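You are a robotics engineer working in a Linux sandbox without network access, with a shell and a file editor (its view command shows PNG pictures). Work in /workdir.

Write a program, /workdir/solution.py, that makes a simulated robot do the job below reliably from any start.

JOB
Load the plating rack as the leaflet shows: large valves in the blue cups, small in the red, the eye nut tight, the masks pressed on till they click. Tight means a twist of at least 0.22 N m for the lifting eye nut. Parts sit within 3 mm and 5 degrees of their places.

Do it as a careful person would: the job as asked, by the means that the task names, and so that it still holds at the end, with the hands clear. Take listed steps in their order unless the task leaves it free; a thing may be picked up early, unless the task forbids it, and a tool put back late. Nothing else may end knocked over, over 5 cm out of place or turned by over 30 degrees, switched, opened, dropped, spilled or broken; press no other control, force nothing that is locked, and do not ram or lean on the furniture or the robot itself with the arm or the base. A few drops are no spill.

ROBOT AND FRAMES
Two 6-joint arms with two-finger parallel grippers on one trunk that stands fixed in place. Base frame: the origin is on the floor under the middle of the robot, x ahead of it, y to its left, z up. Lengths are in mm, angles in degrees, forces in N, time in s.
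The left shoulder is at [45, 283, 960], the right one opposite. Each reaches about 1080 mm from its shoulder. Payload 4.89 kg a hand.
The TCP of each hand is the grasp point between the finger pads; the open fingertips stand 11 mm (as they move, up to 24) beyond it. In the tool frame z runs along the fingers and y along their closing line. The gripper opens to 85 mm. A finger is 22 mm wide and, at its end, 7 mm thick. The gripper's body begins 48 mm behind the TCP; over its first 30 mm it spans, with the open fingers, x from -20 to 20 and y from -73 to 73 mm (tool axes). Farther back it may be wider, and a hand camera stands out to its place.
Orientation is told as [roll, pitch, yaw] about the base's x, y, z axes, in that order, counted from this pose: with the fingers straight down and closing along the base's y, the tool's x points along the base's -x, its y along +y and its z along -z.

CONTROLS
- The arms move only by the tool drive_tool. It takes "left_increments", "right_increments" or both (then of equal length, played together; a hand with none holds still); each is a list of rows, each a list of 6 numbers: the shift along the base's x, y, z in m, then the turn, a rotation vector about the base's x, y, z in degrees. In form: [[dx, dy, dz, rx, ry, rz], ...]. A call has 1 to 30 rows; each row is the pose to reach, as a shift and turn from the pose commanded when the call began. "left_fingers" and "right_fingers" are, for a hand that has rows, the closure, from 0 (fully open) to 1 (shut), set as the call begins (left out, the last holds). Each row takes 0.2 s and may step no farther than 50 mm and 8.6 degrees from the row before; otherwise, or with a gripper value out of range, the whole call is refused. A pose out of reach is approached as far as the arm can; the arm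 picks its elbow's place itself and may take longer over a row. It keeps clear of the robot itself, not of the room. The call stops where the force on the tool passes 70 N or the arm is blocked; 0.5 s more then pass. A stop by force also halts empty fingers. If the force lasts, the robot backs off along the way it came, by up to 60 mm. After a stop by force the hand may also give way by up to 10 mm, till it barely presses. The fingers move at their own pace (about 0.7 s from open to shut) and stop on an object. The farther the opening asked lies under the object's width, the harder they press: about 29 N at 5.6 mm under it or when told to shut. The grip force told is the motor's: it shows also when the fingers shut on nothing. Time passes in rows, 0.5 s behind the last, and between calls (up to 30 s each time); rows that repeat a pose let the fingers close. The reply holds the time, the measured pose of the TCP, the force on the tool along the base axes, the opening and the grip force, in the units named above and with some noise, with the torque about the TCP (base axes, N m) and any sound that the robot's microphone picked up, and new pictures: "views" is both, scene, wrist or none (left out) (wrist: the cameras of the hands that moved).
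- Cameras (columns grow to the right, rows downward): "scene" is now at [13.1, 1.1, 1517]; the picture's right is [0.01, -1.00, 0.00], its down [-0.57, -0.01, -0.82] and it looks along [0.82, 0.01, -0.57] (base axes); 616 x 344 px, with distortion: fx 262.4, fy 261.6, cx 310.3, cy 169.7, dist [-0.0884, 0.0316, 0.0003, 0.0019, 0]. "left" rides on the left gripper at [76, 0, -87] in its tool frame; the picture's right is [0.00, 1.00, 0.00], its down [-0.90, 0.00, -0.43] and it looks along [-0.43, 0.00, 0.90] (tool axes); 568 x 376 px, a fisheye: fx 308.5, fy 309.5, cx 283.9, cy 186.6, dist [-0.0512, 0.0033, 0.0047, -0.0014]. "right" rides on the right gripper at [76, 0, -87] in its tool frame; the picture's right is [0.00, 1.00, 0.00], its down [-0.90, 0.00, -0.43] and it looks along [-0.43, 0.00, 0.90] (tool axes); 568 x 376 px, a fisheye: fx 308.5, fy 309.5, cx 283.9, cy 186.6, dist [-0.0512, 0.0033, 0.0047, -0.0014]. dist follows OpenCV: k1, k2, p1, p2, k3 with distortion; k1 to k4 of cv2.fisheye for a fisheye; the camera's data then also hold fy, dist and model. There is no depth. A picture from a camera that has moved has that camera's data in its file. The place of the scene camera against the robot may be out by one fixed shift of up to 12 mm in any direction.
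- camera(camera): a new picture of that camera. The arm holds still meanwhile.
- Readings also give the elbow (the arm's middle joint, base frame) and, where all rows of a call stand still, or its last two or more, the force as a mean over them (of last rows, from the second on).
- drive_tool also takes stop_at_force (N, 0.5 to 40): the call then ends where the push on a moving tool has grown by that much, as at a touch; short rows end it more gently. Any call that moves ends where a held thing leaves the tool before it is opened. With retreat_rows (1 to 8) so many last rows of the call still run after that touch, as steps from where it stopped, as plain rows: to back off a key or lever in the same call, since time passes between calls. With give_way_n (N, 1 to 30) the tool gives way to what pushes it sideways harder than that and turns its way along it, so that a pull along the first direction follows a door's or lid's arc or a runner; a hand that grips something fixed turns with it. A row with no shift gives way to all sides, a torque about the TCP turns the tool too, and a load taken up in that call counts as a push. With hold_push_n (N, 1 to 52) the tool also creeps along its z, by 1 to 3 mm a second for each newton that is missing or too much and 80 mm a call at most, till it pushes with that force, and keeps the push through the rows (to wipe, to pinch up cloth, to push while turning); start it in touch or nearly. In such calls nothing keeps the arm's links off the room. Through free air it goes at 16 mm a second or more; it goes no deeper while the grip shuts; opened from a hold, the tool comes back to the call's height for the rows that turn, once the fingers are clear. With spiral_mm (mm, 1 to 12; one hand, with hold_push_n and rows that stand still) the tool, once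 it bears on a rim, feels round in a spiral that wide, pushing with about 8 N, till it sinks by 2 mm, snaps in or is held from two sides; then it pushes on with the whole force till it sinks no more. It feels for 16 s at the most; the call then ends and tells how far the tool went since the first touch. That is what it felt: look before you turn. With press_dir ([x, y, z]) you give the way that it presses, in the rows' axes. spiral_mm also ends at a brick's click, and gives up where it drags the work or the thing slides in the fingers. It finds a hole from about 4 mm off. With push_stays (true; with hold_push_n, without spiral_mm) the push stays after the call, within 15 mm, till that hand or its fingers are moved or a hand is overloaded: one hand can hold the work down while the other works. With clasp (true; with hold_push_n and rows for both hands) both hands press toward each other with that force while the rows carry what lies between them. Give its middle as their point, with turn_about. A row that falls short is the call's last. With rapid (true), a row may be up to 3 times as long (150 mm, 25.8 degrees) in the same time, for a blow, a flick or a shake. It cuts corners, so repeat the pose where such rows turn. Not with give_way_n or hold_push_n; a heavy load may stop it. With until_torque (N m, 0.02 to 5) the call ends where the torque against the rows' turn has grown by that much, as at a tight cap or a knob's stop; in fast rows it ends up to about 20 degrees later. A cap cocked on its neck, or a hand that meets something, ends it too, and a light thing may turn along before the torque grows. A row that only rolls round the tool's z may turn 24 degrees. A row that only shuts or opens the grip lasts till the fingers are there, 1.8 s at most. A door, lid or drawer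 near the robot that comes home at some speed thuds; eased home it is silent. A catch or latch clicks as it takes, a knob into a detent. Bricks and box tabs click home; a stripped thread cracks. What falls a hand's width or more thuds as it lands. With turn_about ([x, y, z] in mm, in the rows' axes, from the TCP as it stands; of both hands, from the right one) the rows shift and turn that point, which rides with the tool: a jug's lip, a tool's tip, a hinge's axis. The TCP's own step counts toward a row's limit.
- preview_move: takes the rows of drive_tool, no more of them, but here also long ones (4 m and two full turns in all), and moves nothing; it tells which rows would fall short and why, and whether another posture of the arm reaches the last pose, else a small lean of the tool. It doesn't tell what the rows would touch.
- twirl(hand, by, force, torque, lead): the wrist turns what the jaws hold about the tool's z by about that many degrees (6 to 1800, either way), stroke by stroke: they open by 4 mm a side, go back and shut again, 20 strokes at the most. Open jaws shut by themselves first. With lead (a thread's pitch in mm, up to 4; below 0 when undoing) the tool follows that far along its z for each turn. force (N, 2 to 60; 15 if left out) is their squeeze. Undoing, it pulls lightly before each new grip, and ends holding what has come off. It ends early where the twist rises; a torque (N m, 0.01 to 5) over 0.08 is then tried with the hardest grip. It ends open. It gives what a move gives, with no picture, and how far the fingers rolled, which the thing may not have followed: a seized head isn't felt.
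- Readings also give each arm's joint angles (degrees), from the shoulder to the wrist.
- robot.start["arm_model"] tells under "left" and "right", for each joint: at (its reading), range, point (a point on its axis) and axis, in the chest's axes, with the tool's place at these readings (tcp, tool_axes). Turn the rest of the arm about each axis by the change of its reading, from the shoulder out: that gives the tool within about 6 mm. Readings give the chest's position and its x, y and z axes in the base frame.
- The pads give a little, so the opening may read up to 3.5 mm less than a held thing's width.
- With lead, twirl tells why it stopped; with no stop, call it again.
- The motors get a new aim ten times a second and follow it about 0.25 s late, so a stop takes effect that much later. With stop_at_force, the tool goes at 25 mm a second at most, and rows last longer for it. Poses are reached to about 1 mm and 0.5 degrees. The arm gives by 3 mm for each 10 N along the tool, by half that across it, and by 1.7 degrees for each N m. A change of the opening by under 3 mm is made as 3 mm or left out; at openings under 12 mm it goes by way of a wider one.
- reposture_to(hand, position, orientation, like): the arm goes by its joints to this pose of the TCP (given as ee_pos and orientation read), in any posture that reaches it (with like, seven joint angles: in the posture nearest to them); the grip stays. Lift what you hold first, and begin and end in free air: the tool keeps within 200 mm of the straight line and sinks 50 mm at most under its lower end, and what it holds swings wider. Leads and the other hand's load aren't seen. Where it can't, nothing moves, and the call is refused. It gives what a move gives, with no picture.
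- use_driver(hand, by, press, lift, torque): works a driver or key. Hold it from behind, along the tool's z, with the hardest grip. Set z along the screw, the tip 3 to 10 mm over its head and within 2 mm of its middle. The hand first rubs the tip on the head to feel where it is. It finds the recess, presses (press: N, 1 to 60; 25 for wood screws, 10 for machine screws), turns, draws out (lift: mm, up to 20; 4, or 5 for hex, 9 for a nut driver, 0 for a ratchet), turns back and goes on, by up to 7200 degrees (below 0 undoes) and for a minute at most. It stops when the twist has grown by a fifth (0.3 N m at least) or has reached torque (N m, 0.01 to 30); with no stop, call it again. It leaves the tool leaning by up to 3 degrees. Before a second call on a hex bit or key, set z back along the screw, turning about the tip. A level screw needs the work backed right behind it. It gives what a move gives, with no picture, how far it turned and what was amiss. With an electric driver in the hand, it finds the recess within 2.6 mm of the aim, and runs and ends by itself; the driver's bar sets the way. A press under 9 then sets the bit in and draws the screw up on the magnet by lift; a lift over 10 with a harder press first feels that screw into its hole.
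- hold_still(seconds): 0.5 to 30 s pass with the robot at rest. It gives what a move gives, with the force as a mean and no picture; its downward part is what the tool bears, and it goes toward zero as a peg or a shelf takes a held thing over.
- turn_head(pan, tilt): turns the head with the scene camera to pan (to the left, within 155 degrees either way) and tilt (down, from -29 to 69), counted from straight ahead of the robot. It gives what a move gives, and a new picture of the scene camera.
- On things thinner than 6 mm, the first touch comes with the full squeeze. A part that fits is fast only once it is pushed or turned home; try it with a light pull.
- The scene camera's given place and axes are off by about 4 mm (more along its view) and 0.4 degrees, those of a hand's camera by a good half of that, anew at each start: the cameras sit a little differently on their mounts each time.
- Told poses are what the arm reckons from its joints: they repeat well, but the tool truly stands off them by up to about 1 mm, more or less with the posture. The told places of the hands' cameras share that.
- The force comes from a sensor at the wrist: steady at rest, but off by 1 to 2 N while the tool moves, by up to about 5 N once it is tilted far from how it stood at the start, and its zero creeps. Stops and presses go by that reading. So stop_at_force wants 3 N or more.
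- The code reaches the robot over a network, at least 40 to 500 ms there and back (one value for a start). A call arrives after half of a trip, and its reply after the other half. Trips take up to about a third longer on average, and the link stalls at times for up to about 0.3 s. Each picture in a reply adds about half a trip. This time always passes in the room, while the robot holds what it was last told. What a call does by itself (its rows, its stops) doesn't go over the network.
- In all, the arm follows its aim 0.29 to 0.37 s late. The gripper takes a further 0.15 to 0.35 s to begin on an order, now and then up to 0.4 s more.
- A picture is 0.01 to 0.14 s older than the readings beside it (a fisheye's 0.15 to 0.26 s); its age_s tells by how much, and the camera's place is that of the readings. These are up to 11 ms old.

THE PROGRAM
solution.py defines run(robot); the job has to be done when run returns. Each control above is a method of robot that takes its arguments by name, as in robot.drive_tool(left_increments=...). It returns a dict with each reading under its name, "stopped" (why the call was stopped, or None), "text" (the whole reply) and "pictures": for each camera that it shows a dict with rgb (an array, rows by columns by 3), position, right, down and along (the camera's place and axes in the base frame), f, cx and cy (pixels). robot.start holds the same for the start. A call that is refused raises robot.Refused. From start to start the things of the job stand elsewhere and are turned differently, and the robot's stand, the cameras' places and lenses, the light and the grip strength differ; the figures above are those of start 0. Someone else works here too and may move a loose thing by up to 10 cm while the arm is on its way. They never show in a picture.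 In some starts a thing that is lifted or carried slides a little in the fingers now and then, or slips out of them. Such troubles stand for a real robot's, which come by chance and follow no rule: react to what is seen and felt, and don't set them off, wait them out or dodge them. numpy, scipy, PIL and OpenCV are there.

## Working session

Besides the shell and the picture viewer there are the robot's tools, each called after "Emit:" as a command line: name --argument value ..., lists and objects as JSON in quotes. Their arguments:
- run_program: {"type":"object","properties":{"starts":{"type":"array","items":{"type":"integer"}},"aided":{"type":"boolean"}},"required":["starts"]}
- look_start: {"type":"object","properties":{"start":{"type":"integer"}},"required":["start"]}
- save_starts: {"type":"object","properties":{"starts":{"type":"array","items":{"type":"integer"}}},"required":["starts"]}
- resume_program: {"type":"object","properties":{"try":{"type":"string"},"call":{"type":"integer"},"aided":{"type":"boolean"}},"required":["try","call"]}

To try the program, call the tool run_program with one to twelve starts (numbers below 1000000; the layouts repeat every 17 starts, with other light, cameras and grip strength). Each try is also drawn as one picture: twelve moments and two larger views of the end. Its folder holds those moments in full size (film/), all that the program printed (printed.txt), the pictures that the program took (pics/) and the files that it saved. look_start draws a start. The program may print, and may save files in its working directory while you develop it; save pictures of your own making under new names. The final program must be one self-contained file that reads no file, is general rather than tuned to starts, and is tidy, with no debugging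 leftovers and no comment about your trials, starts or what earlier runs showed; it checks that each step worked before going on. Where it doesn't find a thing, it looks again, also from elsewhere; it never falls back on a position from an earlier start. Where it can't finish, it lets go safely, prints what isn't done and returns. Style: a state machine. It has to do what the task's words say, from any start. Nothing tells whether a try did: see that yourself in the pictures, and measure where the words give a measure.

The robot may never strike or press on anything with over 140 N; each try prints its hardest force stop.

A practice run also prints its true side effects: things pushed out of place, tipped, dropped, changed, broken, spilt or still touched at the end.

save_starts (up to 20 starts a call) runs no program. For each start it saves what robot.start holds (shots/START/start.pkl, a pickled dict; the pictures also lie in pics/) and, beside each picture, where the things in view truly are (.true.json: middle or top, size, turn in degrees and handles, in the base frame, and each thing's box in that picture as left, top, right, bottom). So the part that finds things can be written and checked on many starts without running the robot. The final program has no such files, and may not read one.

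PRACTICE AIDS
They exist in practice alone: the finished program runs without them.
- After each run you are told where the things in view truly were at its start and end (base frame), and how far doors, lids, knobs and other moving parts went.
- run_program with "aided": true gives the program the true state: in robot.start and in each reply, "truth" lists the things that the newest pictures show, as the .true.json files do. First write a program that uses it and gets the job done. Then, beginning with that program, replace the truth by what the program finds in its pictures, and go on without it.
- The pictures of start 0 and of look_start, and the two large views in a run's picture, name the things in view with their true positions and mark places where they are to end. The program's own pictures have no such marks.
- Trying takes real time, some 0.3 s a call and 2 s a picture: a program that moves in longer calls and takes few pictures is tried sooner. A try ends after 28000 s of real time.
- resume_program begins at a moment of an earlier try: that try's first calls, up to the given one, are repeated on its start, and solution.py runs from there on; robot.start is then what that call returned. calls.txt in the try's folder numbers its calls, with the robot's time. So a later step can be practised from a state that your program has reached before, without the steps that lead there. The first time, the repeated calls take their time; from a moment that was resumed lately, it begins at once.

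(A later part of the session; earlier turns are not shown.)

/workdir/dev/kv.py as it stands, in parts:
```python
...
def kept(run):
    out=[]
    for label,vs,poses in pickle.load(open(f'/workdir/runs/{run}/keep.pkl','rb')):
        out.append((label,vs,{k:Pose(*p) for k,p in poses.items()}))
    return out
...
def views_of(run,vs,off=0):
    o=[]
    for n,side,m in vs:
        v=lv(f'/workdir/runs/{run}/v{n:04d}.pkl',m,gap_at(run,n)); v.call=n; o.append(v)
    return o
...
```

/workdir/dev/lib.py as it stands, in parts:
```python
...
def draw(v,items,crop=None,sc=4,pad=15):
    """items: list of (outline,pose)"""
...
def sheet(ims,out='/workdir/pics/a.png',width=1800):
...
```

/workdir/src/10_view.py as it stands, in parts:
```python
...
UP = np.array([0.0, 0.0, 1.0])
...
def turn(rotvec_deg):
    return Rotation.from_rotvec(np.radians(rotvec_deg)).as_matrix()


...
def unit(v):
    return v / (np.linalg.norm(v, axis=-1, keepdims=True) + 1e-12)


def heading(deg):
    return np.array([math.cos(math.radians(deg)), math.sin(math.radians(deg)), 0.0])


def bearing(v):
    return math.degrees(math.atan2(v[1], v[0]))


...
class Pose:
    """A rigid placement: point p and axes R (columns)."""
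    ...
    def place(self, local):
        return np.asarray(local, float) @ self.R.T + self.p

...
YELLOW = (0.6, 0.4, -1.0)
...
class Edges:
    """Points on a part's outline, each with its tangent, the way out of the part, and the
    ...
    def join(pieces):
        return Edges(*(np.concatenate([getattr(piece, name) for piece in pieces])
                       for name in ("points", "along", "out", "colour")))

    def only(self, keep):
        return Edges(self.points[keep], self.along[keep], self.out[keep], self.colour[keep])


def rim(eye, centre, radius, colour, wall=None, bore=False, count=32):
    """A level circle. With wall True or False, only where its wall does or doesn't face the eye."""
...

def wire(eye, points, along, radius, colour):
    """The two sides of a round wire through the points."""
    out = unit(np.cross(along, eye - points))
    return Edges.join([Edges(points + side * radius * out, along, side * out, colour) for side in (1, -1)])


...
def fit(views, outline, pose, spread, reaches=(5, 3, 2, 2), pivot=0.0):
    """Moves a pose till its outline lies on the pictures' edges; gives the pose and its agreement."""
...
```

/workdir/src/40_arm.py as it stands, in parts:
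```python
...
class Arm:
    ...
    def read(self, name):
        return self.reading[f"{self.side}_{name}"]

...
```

View /workdir/pics/a.png

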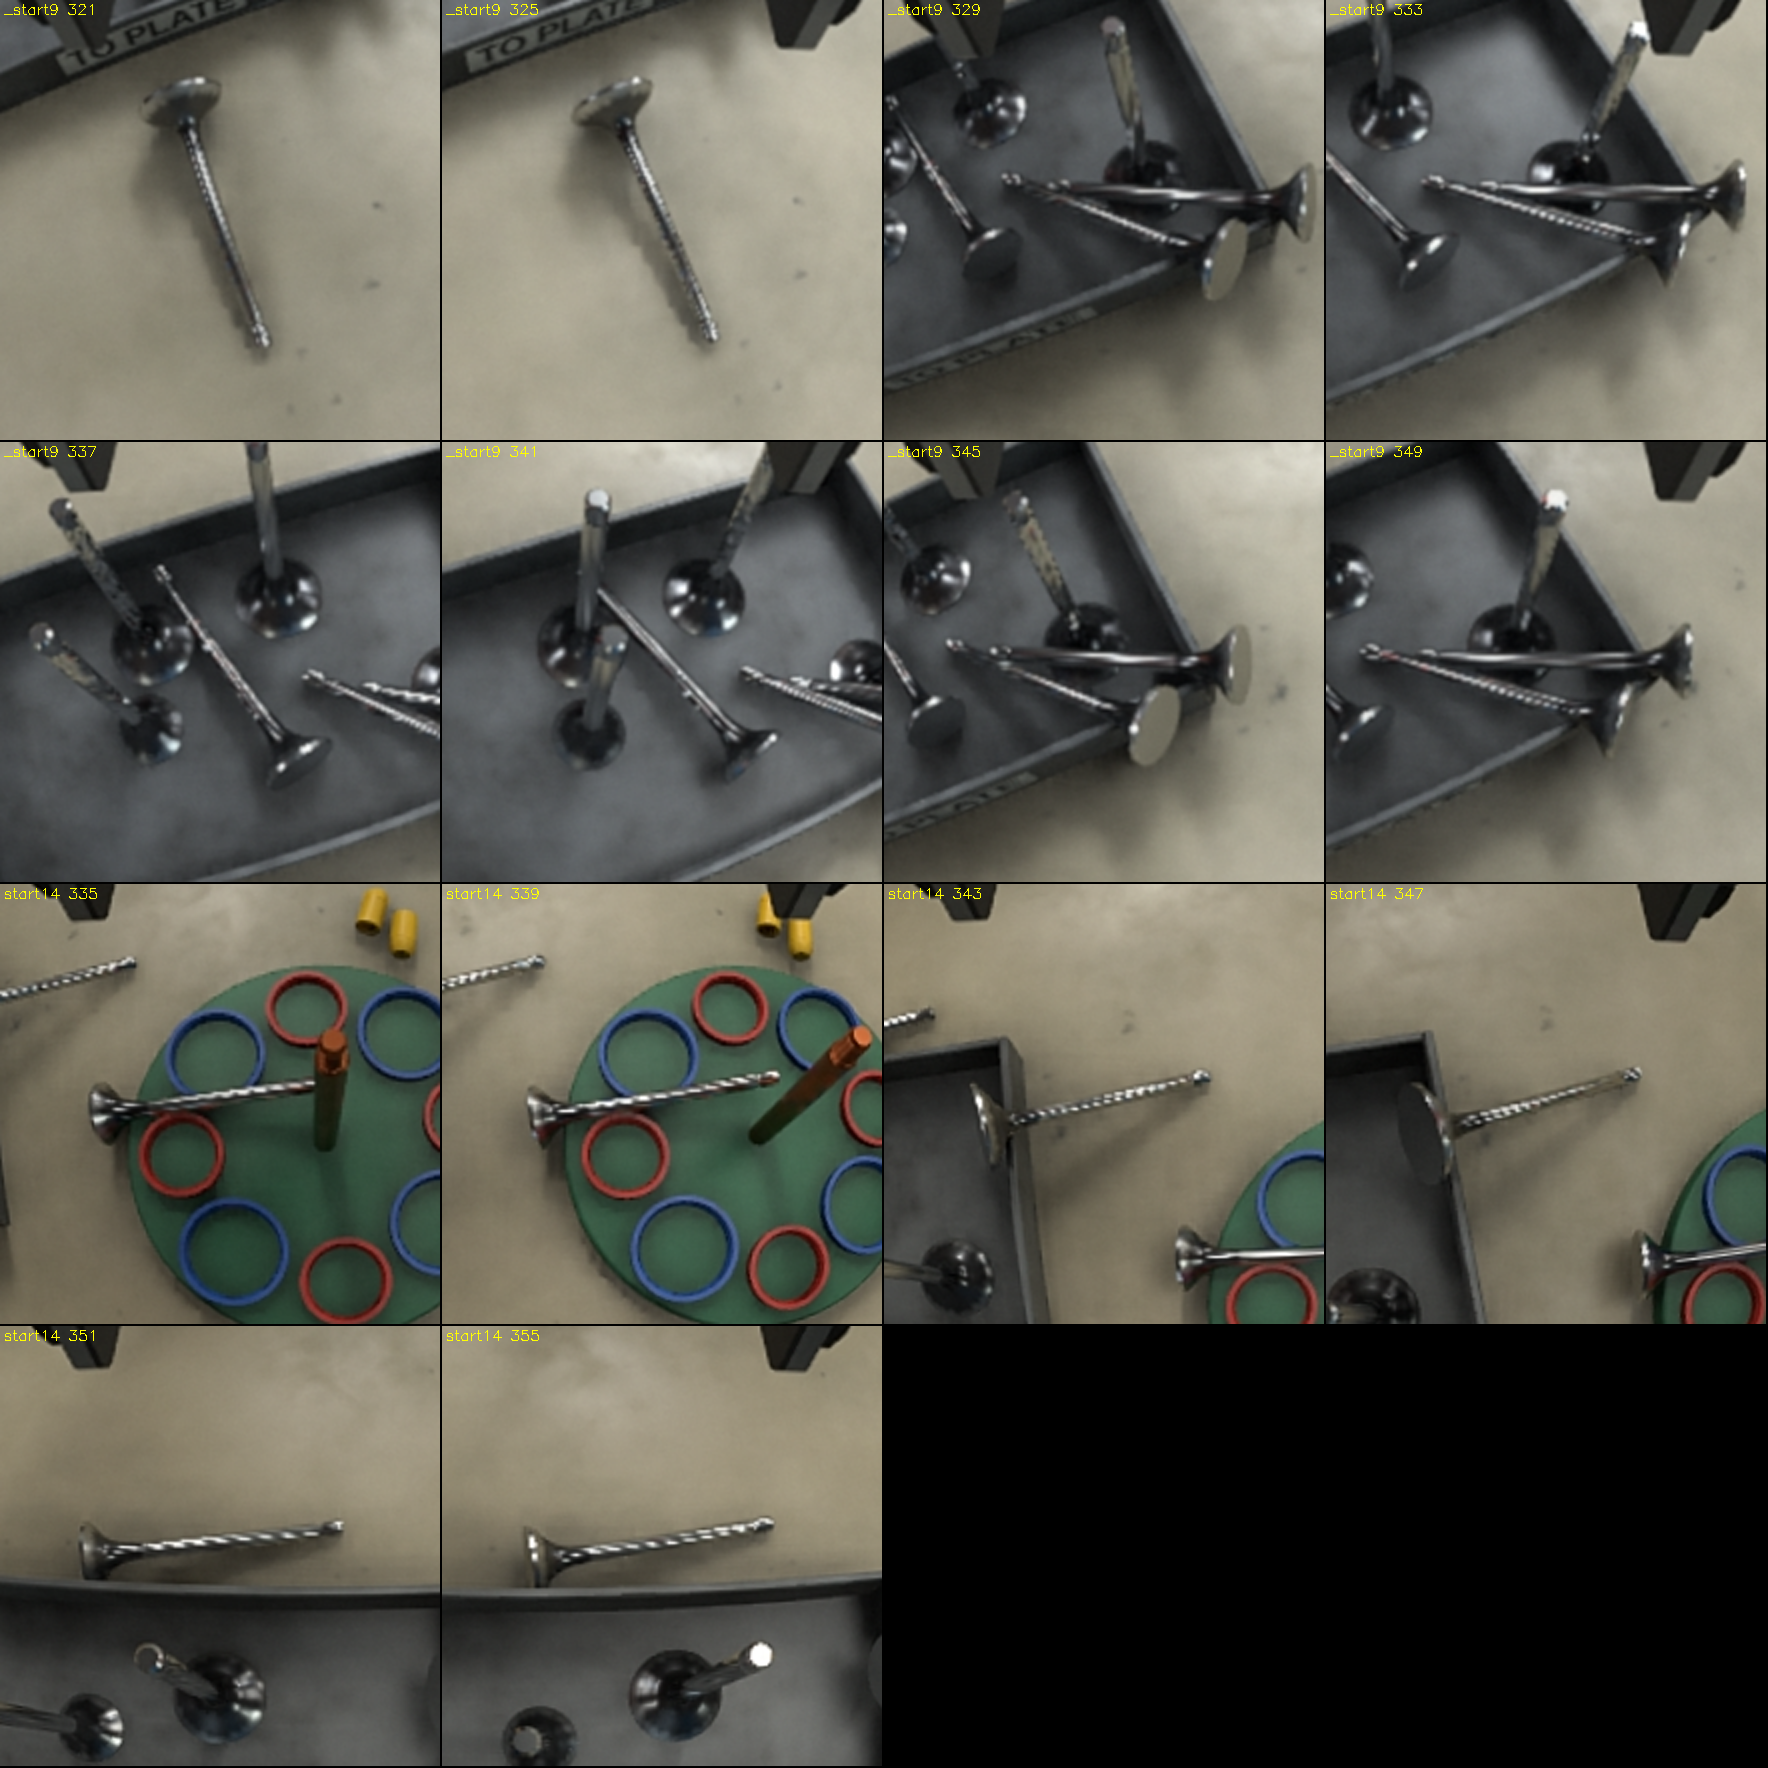

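```bash
cd /workdir; python - <<'E'
p='src/10_view.py'; s=open(p).read()
s=s.replace('''def wire(eye''','''def lathe(eye, profile, colour):
    """The silhouette, from any side, of a turned part whose wall runs through these (radius, height) points."""
    corners = np.array([(0, profile[0][1]), *profile, (0, profile[-1][1])], float)
    steps = np.diff(corners, axis=0)
    normals = unit(steps[:, ::-1] * [1, -1])
    # A band faces the eye where the cosine of the angle from the eye's bearing passes its limit.
    limits = np.sum(normals * (corners[1:] - [0, eye[2]]), 1) / (normals[:, 0] * math.hypot(*eye[:2]) + 1e-9)
    pieces = []
    for band in range(1, len(steps)):
        ring = rim(eye, corners[band, 1] * UP, corners[band, 0], colour, count=int(10 + 2 * corners[band, 0]))
        facing = ring.out @ heading(bearing(eye))
        ring.out = ring.out * normals[band - 1:band + 1, 0].sum() + UP * normals[band - 1:band + 1, 1].sum()
        pieces.append(ring.only((facing > limits[band - 1]) != (facing > limits[band])))
        count = math.ceil(np.linalg.norm(steps[band]) / 3)
        for side in (1, -1) if abs(limits[band]) < 1 else ():
            axes = np.array([heading(bearing(eye) + side * math.degrees(math.acos(limits[band]))), UP])
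            points = corners[band] + (np.arange(count)[:, None] + 0.5) / count * steps[band]
            pieces.append(Edges(points @ axes, np.tile(unit(steps[band]) @ axes, (count, 1)),
                                np.tile(normals[band] @ axes, (count, 1)), colour))
    return Edges.join(pieces)


def wire(eye''')
open(p,'w').write(s)
E
cat > dev/t11.py <<'E'
import sys,time; A=sys.argv[1:]; sys.argv=sys.argv[:1]
exec(open('/workdir/dev/kv.py').read())
def lying(mid,b,slope,L):
    R=turn(b*UP)@turn([0,90-slope,0]); return Pose(mid-L/2*R[:,2],R)
def vp(R): return [(R,0),(R,1.5),(R-3,4.3),(7.5,9),(4.5,15),(3.3,23),(3.3,104)]
MP=[(6.45,0),(6.45,18),(5.6,21),(3.8,23)]
SP=[(11,0),(11,58)]
ims=[]
for run,n,prof,col,slope in (('018_start9',321,vp(18),None,-8),('018_start14',351,vp(14),None,-6),('018_start14',343,vp(18),None,-17),('018_start9',156,SP,None,0),('018_start9',164,MP,YELLOW,0),('018_start14',164,MP,YELLOW,0),('018_start14',172,MP,YELLOW,0)):
    label,vs,P=[k for k in kept(run) if k[1][0][0]==n][0]; views=views_of(run,vs); L=prof[-1][1]
    o=lambda eye:lathe(eye,prof,col); t0=time.time()
    res=[fit(views,o,lying(P['at'].p+(0 if L<100 else 1)*np.array([*(7*heading(b)[:2]),0])*0,b,slope,L),[9,9,4,15,15,20],(7,4,3,2),L/2) for b in range(0,360,10)]
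    res.sort(key=lambda r:-r[1]); p=res[0][0]
    print(run,n,P['at'].p,p.place(L/2*UP),f'lean {p.lean:.1f}',[(round(s,2),round(bearing(q.R[:,2]))) for q,s in res[:6]],f'{(time.time()-t0)/36*1000:.0f}ms')
    ims+=[draw(v,[(o,p)],None,3.2 if L>50 else 6,8) for v in views]
sheet(ims)
E
python dev/t11.py
```

```text
018_start9 321 [714. 240. 751.] [714.07 238.84 750.64] lean 97.1 [(np.float64(0.58), -173), (np.float64(0.41), -176), (np.float64(0.28), 8), (np.float64(0.27), 176), (np.float64(0.27), 1), (np.float64(0.25), -167)] 18ms
018_start14 351 [908. 203. 748.] [908.72 204.15 747.59] lean 99.0 [(np.float64(0.58), -94), (np.float64(0.53), -93), (np.float64(0.33), 80), (np.float64(0.31), 69), (np.float64(0.3), -86), (np.float64(0.27), 89)] 18ms
018_start14 343 [822.  87. 760.] [824.2   87.55 754.76] lean 109.4 [(np.float64(0.47), -92), (np.float64(0.42), -95), (np.float64(0.33), 80), (np.float64(0.29), -83), (np.float64(0.26), 82), (np.float64(0.23), -77)] 18ms
018_start9 156 [1007. -394.  751.] [1006.36 -392.69  752.67] lean 88.3 [(np.float64(0.8), -146), (np.float64(0.8), 34), (np.float64(0.8), -146), (np.float64(0.8), 34), (np.float64(0.43), 41), (np.float64(0.42), -139)] 12ms
018_start9 164 [ 990. -309.  747.] [ 989.37 -306.91  747.64] lean 80.5 [(np.float64(0.89), 114), (np.float64(0.89), 114), (np.float64(0.89), 114), (np.float64(0.89), 114), (np.float64(0.88), 114), (np.float64(0.85), 108)] 12ms
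018_start14 164 [ 846. -470.  747.] [ 846.47 -469.45  747.18] lean 89.5 [(np.float64(0.89), 23), (np.float64(0.89), 23), (np.float64(0.89), 23), (np.float64(0.87), 23), (np.float64(0.87), 23), (np.float64(0.86), 23)] 12ms
018_start14 172 [ 806. -253.  747.] [ 805.78 -252.11  747.75] lean 90.6 [(np.float64(0.86), 180), (np.float64(0.86), 180), (np.float64(0.86), 180), (np.float64(0.86), 180), (np.float64(0.85), 180), (np.float64(0.85), 180)] 12ms
```

View /workdir/pics/a.png

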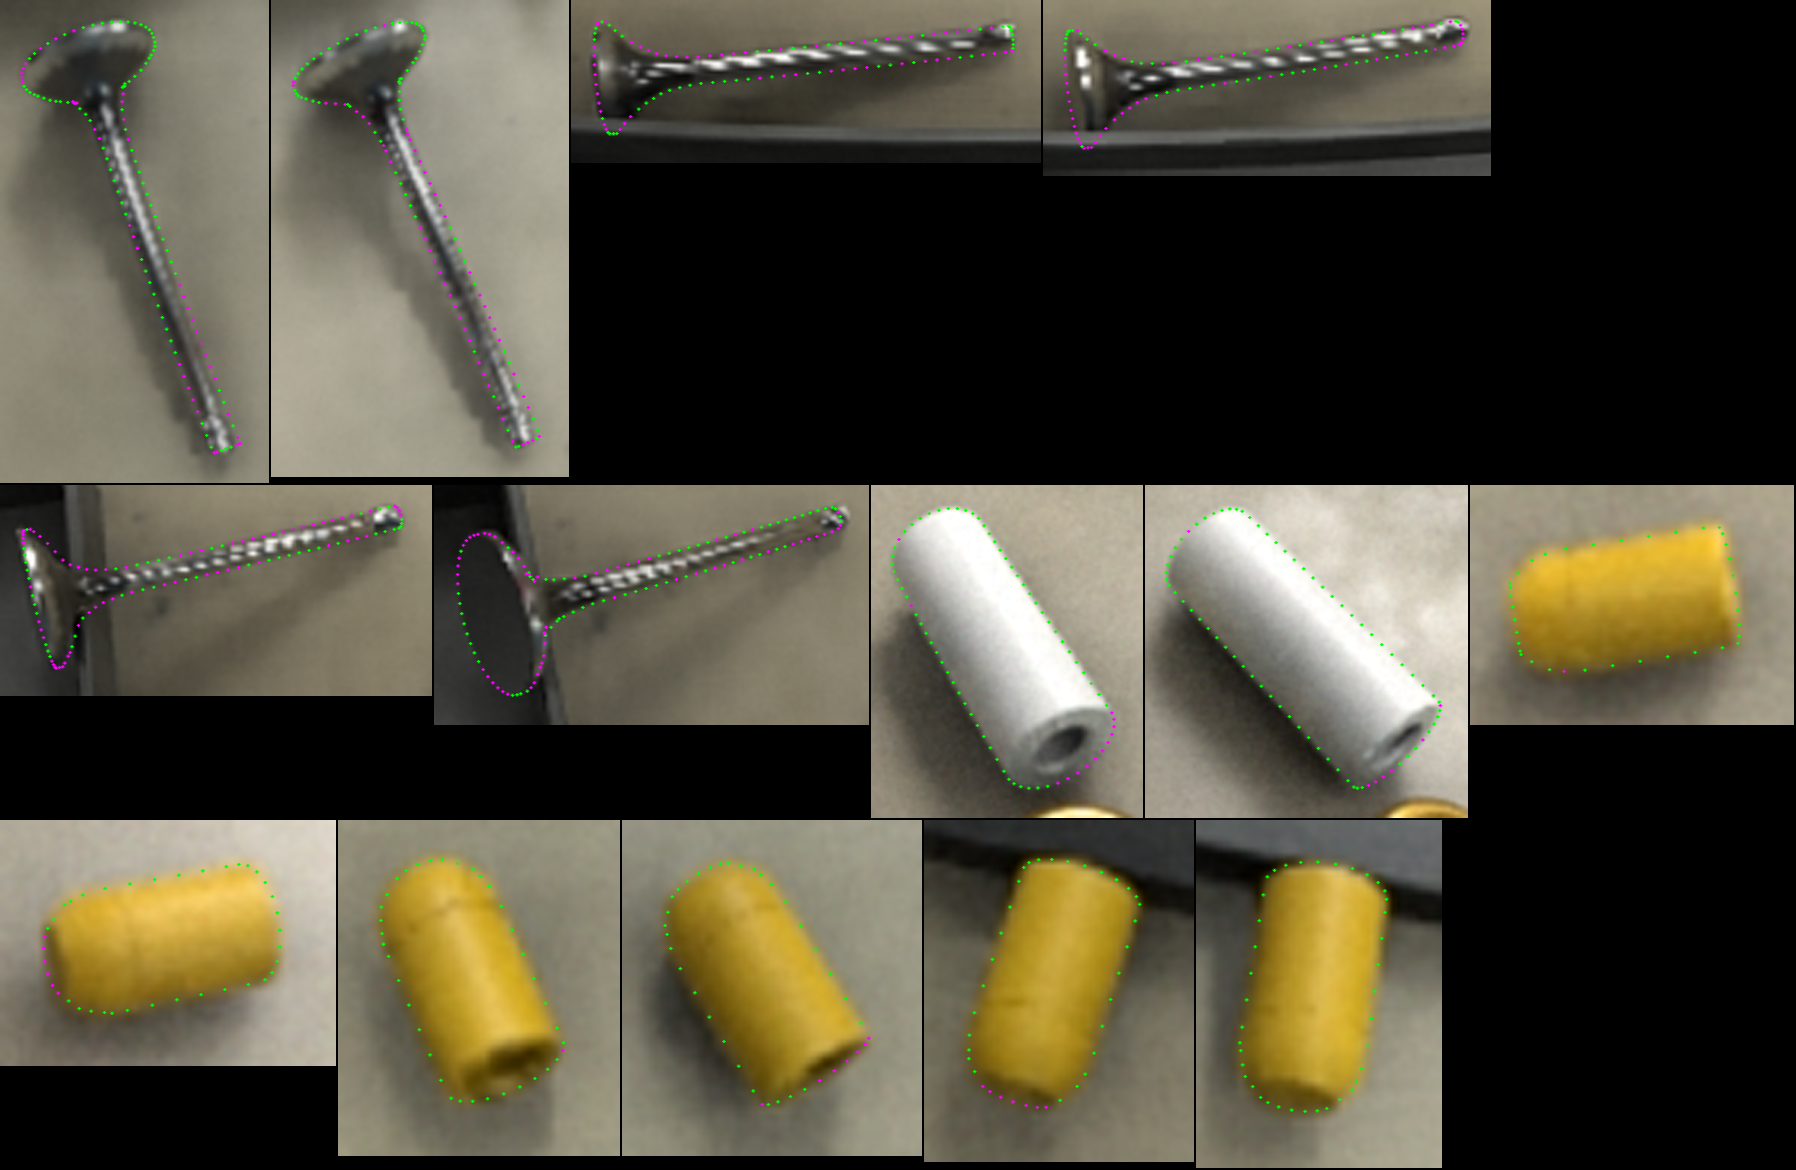

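```bash
cd /workdir && wc -l src/*.py && cat src/00_head.py src/10_view.py
```

```text
   10 src/00_head.py
  307 src/10_view.py
  311 src/20_parts.py
  163 src/40_arm.py
  564 src/50_job.py
 1355 total
import math
from dataclasses import dataclass, replace
from enum import Enum, auto
from typing import Callable

import cv2
import numpy as np
from scipy.ndimage import gaussian_filter1d
from scipy.spatial.transform import Rotation

# ---------------------------------------------------------------- geometry

UP = np.array([0.0, 0.0, 1.0])
FINGERS_DOWN = np.diag([-1.0, 1.0, -1.0])
FULL_GAP = 85.0
FINGERTIP = 23.4            # how far the shut fingers stand beyond the TCP


def turn(rotvec_deg):
    return Rotation.from_rotvec(np.radians(rotvec_deg)).as_matrix()


def rotvec(matrix):
    return np.degrees(Rotation.from_matrix(matrix).as_rotvec())


def unit(v):
    return v / (np.linalg.norm(v, axis=-1, keepdims=True) + 1e-12)


def heading(deg):
    return np.array([math.cos(math.radians(deg)), math.sin(math.radians(deg)), 0.0])


def bearing(v):
    return math.degrees(math.atan2(v[1], v[0]))


def wrap(deg, period=360.0):
    return (deg + period / 2) % period - period / 2


def flat_distance(a, b):
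    return math.hypot(a[0] - b[0], a[1] - b[1])


def at_height(p, z):
    return np.array([p[0], p[1], z], float)


def attitude(yaw, tilt=0.0):
    """Tool axes with level jaws and the fingers leaning by tilt towards yaw."""
    return turn(yaw * UP) @ turn([0.0, -tilt, 0.0]) @ FINGERS_DOWN


class Pose:
    """A rigid placement: point p and axes R (columns)."""

    def __init__(self, p, R=None):
        self.p = np.array(p, float)
        self.R = np.eye(3) if R is None else R

    def __matmul__(self, other):
        return Pose(self.place(other.p), self.R @ other.R)

    def place(self, local):
        return np.asarray(local, float) @ self.R.T + self.p

    def inverse(self):
        return Pose(-self.R.T @ self.p, self.R.T)

    def moved(self, step, pivot=0.0):
        """Shifted by step[:3] and turned by step[3:], in base axes, about the point pivot up its own z."""
        R = turn(step[3:]) @ self.R
        return Pose(self.p + step[:3] + pivot * (self.R[:, 2] - R[:, 2]), R)

    def raised(self, dz):
        return Pose(self.p + dz * UP, self.R)

    @property
    def yaw(self):
        return bearing(self.R[:, 0])

    @property
    def lean(self):
        return math.degrees(math.acos(min(1.0, max(-1.0, self.R[2, 2]))))


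# ---------------------------------------------------------------- pictures

RED = (1.0, -1.0, 0.0)
BLUE = (0.0, -1.0, 1.0)
GREEN = (-1.0, 1.0, 0.0)
YELLOW = (0.6, 0.4, -1.0)
BRIGHT = (0.33, 0.34, 0.33)
DARK = (-0.33, -0.34, -0.33)


class View:
    """A fisheye picture of a hand camera; mount corrects the camera's told place."""

    def __init__(self, picture, mount, tool, gap):
        self.rgb = np.asarray(picture["rgb"], np.float32)
        self.focal = np.array([picture["f"], picture["fy"]])
        self.centre = np.array([picture["cx"], picture["cy"]])
        self.dist = np.asarray(picture["dist"], float)
        axes = np.array([picture["right"], picture["down"], picture["along"]], float).T
        self.told = Pose(picture["position"], Rotation.from_matrix(axes).as_matrix())
        self.tool, self.gap = tool, gap
        self.set_mount(mount)

    def set_mount(self, mount):
        self.camera = self.told @ Pose(mount[:3], turn(mount[3:]))

    def stretch(self, angle):
        q, k = angle * angle, self.dist
        return 1 + q * (k[0] + q * (k[1] + q * (k[2] + q * k[3])))

    def project(self, points):
        c = (points - self.camera.p) @ self.camera.R
        off_axis = np.hypot(c[..., 0], c[..., 1]) + 1e-9
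        angle = np.arctan2(off_axis, c[..., 2])
        return self.centre + self.focal * c[..., :2] * (angle * self.stretch(angle) / off_axis)[..., None]

    def on_plane(self, pixels, z):
        """Where the rays through these pixels meet the level plane at z."""
        xy = (np.asarray(pixels, float) - self.centre) / self.focal
        radius = np.linalg.norm(xy, axis=-1) + 1e-9
        angle = radius
        for _ in range(8):
            angle = radius / self.stretch(angle)
        rays = np.concatenate([xy * (np.sin(angle) / radius)[..., None], np.cos(angle)[..., None]], -1)
        rays = rays @ self.camera.R.T
        return self.camera.p + rays * ((z - self.camera.p[2]) / rays[..., 2])[..., None]

    def shows(self, pixels, margin=4):
        size = np.array(self.rgb.shape[1::-1])
        return np.all((pixels > margin) & (pixels < size - 1 - margin), -1)

    def behind_fingers(self, points):
        """Which points the fingers hide, or all but touch in the picture."""
        eye, points = self.tool.inverse().place(self.camera.p), self.tool.inverse().place(points)
        tips = FINGERTIP + 0.5 - 12 * (self.gap / FULL_GAP) ** 2
        hidden = np.zeros(points.shape[:-1], bool)
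        for face in (11.5, 0.0, -11.0):
            share = (eye[0] - face) / np.maximum(eye[0] - points[..., 0], eye[0] - face)
            y, z = (eye[k] + share * (points[..., k] - eye[k]) for k in (1, 2))
            aside, width = np.abs(y) - self.gap / 2, 15 + 0.5 * np.maximum(tips - 16 - z, 0)
            hidden |= (points[..., 0] < 12) & (z < tips) & (-1.5 < aside) & (aside < width)
        return hidden

    def sample(self, pixels):
        grid = np.asarray(pixels, np.float32)
        return cv2.remap(self.rgb, grid[..., 0], grid[..., 1], cv2.INTER_LINEAR,
                         borderMode=cv2.BORDER_REPLICATE)


# ---------------------------------------------------------------- outlines

class Edges:
    """Points on a part's outline, each with its tangent, the way out of the part, and the
    colour in which the part exceeds its background there (zero where either may)."""

    def __init__(self, points, along, out, colour):
        self.points, self.along, self.out = points, along, out
        self.colour = np.broadcast_to(np.zeros(3) if colour is None else colour, points.shape)

    @staticmethod
    def join(pieces):
        return Edges(*(np.concatenate([getattr(piece, name) for piece in pieces])
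                       for name in ("points", "along", "out", "colour")))

    def only(self, keep):
        return Edges(self.points[keep], self.along[keep], self.out[keep], self.colour[keep])


def rim(eye, centre, radius, colour, wall=None, bore=False, count=32):
    """A level circle. With wall True or False, only where its wall does or doesn't face the eye."""
    angles = (np.arange(count) + 0.5) * 2 * np.pi / count
    radial = np.stack([np.cos(angles), np.sin(angles), np.zeros(count)], 1)
    edges = Edges(np.asarray(centre) + radius * radial, np.cross(UP, radial),
                  -radial if bore else radial, colour)
    if wall is None:
        return edges
    return edges.only((np.sum(edges.out * (eye - edges.points), 1) > 0) == wall)


def flanks(eye, centre, radius, height, colour, count=8):
    """The two straight sides of an upright cylinder, as the eye sees them."""
    towards = at_height(eye - np.asarray(centre), 0.0)
    spread = math.degrees(math.acos(min(1.0, radius / (np.linalg.norm(towards) + 1e-9))))
    out = np.repeat([heading(bearing(towards) + side * spread) for side in (1, -1)], count, 0)
    rise = np.tile((np.arange(count) + 0.5) * height / count, 2)[:, None] * UP
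    edges = Edges(np.asarray(centre) + radius * out + rise, np.tile(UP, (2 * count, 1)), out, colour)
    return edges.only(np.full(2 * count, spread > 30))


def cylinder(eye, centre, radius, height, colour, bore=False, count=32):
    """The two ends of the silhouette of an upright cylinder, or of a shallow bore."""
    top = np.asarray(centre) + height * UP
    return Edges.join([rim(eye, top, radius, colour, bool(eye[2] < top[2]), bore, count),
                       rim(eye, centre, radius, colour, bool(eye[2] > centre[2]), bore, count)])


def lathe(eye, profile, colour):
    """The silhouette, from any side, of a turned part whose wall runs through these (radius, height) points."""
    corners = np.array([(0, profile[0][1]), *profile, (0, profile[-1][1])], float)
    steps = np.diff(corners, axis=0)
    normals = unit(steps[:, ::-1] * [1, -1])
    # A band faces the eye where the cosine of the angle from the eye's bearing passes its limit.
    limits = np.sum(normals * (corners[1:] - [0, eye[2]]), 1) / (normals[:, 0] * math.hypot(*eye[:2]) + 1e-9)
    pieces = []
    for band in range(1, len(steps)):
        ring = rim(eye, corners[band, 1] * UP, corners[band, 0], colour, count=int(10 + 2 * corners[band, 0]))
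        facing = ring.out @ heading(bearing(eye))
        ring.out = ring.out * normals[band - 1:band + 1, 0].sum() + UP * normals[band - 1:band + 1, 1].sum()
        pieces.append(ring.only((facing > limits[band - 1]) != (facing > limits[band])))
        count = math.ceil(np.linalg.norm(steps[band]) / 3)
        for side in (1, -1) if abs(limits[band]) < 1 else ():
            axes = np.array([heading(bearing(eye) + side * math.degrees(math.acos(limits[band]))), UP])
            points = corners[band] + (np.arange(count)[:, None] + 0.5) / count * steps[band]
            pieces.append(Edges(points @ axes, np.tile(unit(steps[band]) @ axes, (count, 1)),
                                np.tile(normals[band] @ axes, (count, 1)), colour))
    return Edges.join(pieces)


def wire(eye, points, along, radius, colour):
    """The two sides of a round wire through the points."""
    out = unit(np.cross(along, eye - points))
    return Edges.join([Edges(points + side * radius * out, along, side * out, colour) for side in (1, -1)])


def behind(eye, points, centre, radius, height):
    """Which points an upright cylinder hides from the eye."""
    sight = eye - points
    rise = np.where(np.abs(sight[:, 2]) < 1e-6, 1e-6, sight[:, 2])
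    ends = np.clip((centre[2] + np.array([[0.0], [height]]) - points[:, 2]) / rise, 0, 1)
    offset = np.asarray(centre[:2]) - points[:, :2]
    nearest = np.sum(offset * sight[:, :2], 1) / (np.sum(sight[:, :2] ** 2, 1) + 1e-9)
    nearest = np.clip(nearest, ends.min(0), ends.max(0))
    passes = np.linalg.norm(nearest[:, None] * sight[:, :2] - offset, axis=1) < radius
    return passes & (ends.max(0) > ends.min(0))


# ---------------------------------------------------------------- fitting outlines to pictures

class Match:
    """The edges of a picture that lie nearest to an outline, within reach pixels of it."""

    STEP = 0.5

    def __init__(self, view, outline, pose, reach):
        edges = outline(pose.inverse().place(view.camera.p))
        placed = pose.place(edges.points)
        edges = edges.only(view.shows(view.project(placed)) & ~view.behind_fingers(placed))
        self.view, self.points = view, edges.points
        pixels = view.project(pose.place(edges.points))
        along = unit(view.project(pose.place(edges.points + 0.1 * edges.along)) - pixels)
        out = view.project(pose.place(edges.points + 0.1 * edges.out)) - pixels
        normal = along[:, ::-1] * [1, -1]
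        self.normal = normal * np.sign(np.sum(normal * out, 1, keepdims=True))
        self.pixels, self.strength = pixels, np.zeros(len(pixels))
        if len(pixels):
            self.search(edges.colour, along, reach)

    def search(self, colour, along, reach):
        steps = np.arange(-reach - 2, reach + 2.01, self.STEP)
        line = self.pixels[:, None] + steps[None, :, None] * self.normal[:, None]
        profile = sum(self.view.sample(line + side * along[:, None]) for side in (-1, 0, 1)) / 3
        slope = -gaussian_filter1d(profile, 1.3, axis=1, order=1) / self.STEP
        drop = np.where(colour.any(1)[:, None], np.einsum("nsc,nc->ns", slope, colour),
                        np.linalg.norm(slope, axis=2) / math.sqrt(3))
        peak = (drop[:, 1:-1] >= drop[:, :-2]) & (drop[:, 1:-1] > drop[:, 2:])
        nearness = np.exp(-0.5 * (steps[1:-1] / reach) ** 2) * (np.abs(steps[1:-1]) <= reach)
        merit = np.maximum(drop[:, 1:-1], 0) * peak * nearness
        rows, best = np.arange(len(drop)), merit.argmax(1) + 1
        before, top, after = (drop[rows, best + k] for k in (-1, 0, 1))
        fine = np.clip(0.5 * (before - after) / np.minimum(before - 2 * top + after, -1e-6), -0.5, 0.5)
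        self.pixels = self.pixels + (steps[best] + fine * self.STEP)[:, None] * self.normal
        self.strength = np.where(merit.max(1) > 0, top, 0.0)

    @property
    def weight(self):
        return np.clip((self.strength - 1.5) / 4.5, 0, 1)

    def misfit(self, pose):
        return np.sum((self.view.project(pose.place(self.points)) - self.pixels) * self.normal, 1)


def solve(residuals, weights, start, spread, tolerance):
    """Robust Gauss-Newton; each unknown is drawn to zero within its spread (0: it stays)."""
    free = np.flatnonzero(spread)
    x = np.array(start, float)
    prior = np.diag((0.5 / np.asarray(spread, float)[free]) ** 2)
    for _ in range(3):
        r = residuals(x)
        slopes = np.stack([(residuals(x + 0.01 * np.eye(len(x))[k]) - r) / 0.01 for k in free], 1)
        weighted = slopes.T * (weights / (1 + (r / tolerance) ** 2) ** 2)
        x[free] -= np.linalg.solve(weighted @ slopes + prior, weighted @ r + prior @ x[free])
    return x


def agreement(matches, pose):
    """The share of an outline that lies on edges of the pictures."""
    good = np.concatenate([m.weight * np.exp(-(m.misfit(pose) / 0.9) ** 2) for m in matches])
    return good.sum() / max(len(good), 20)


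def fit(views, outline, pose, spread, reaches=(5, 3, 2, 2), pivot=0.0):
    """Moves a pose till its outline lies on the pictures' edges; gives the pose and its agreement."""
    step, matches = np.zeros(6), []
    for reach in reaches:
        matches = [Match(view, outline, pose.moved(step, pivot), reach) for view in views]
        step = solve(lambda x: np.concatenate([m.misfit(pose.moved(x, pivot)) for m in matches]),
                     np.concatenate([m.weight for m in matches]), step, spread, reach / 2)
    return pose.moved(step, pivot), agreement(matches, pose.moved(step, pivot))
```

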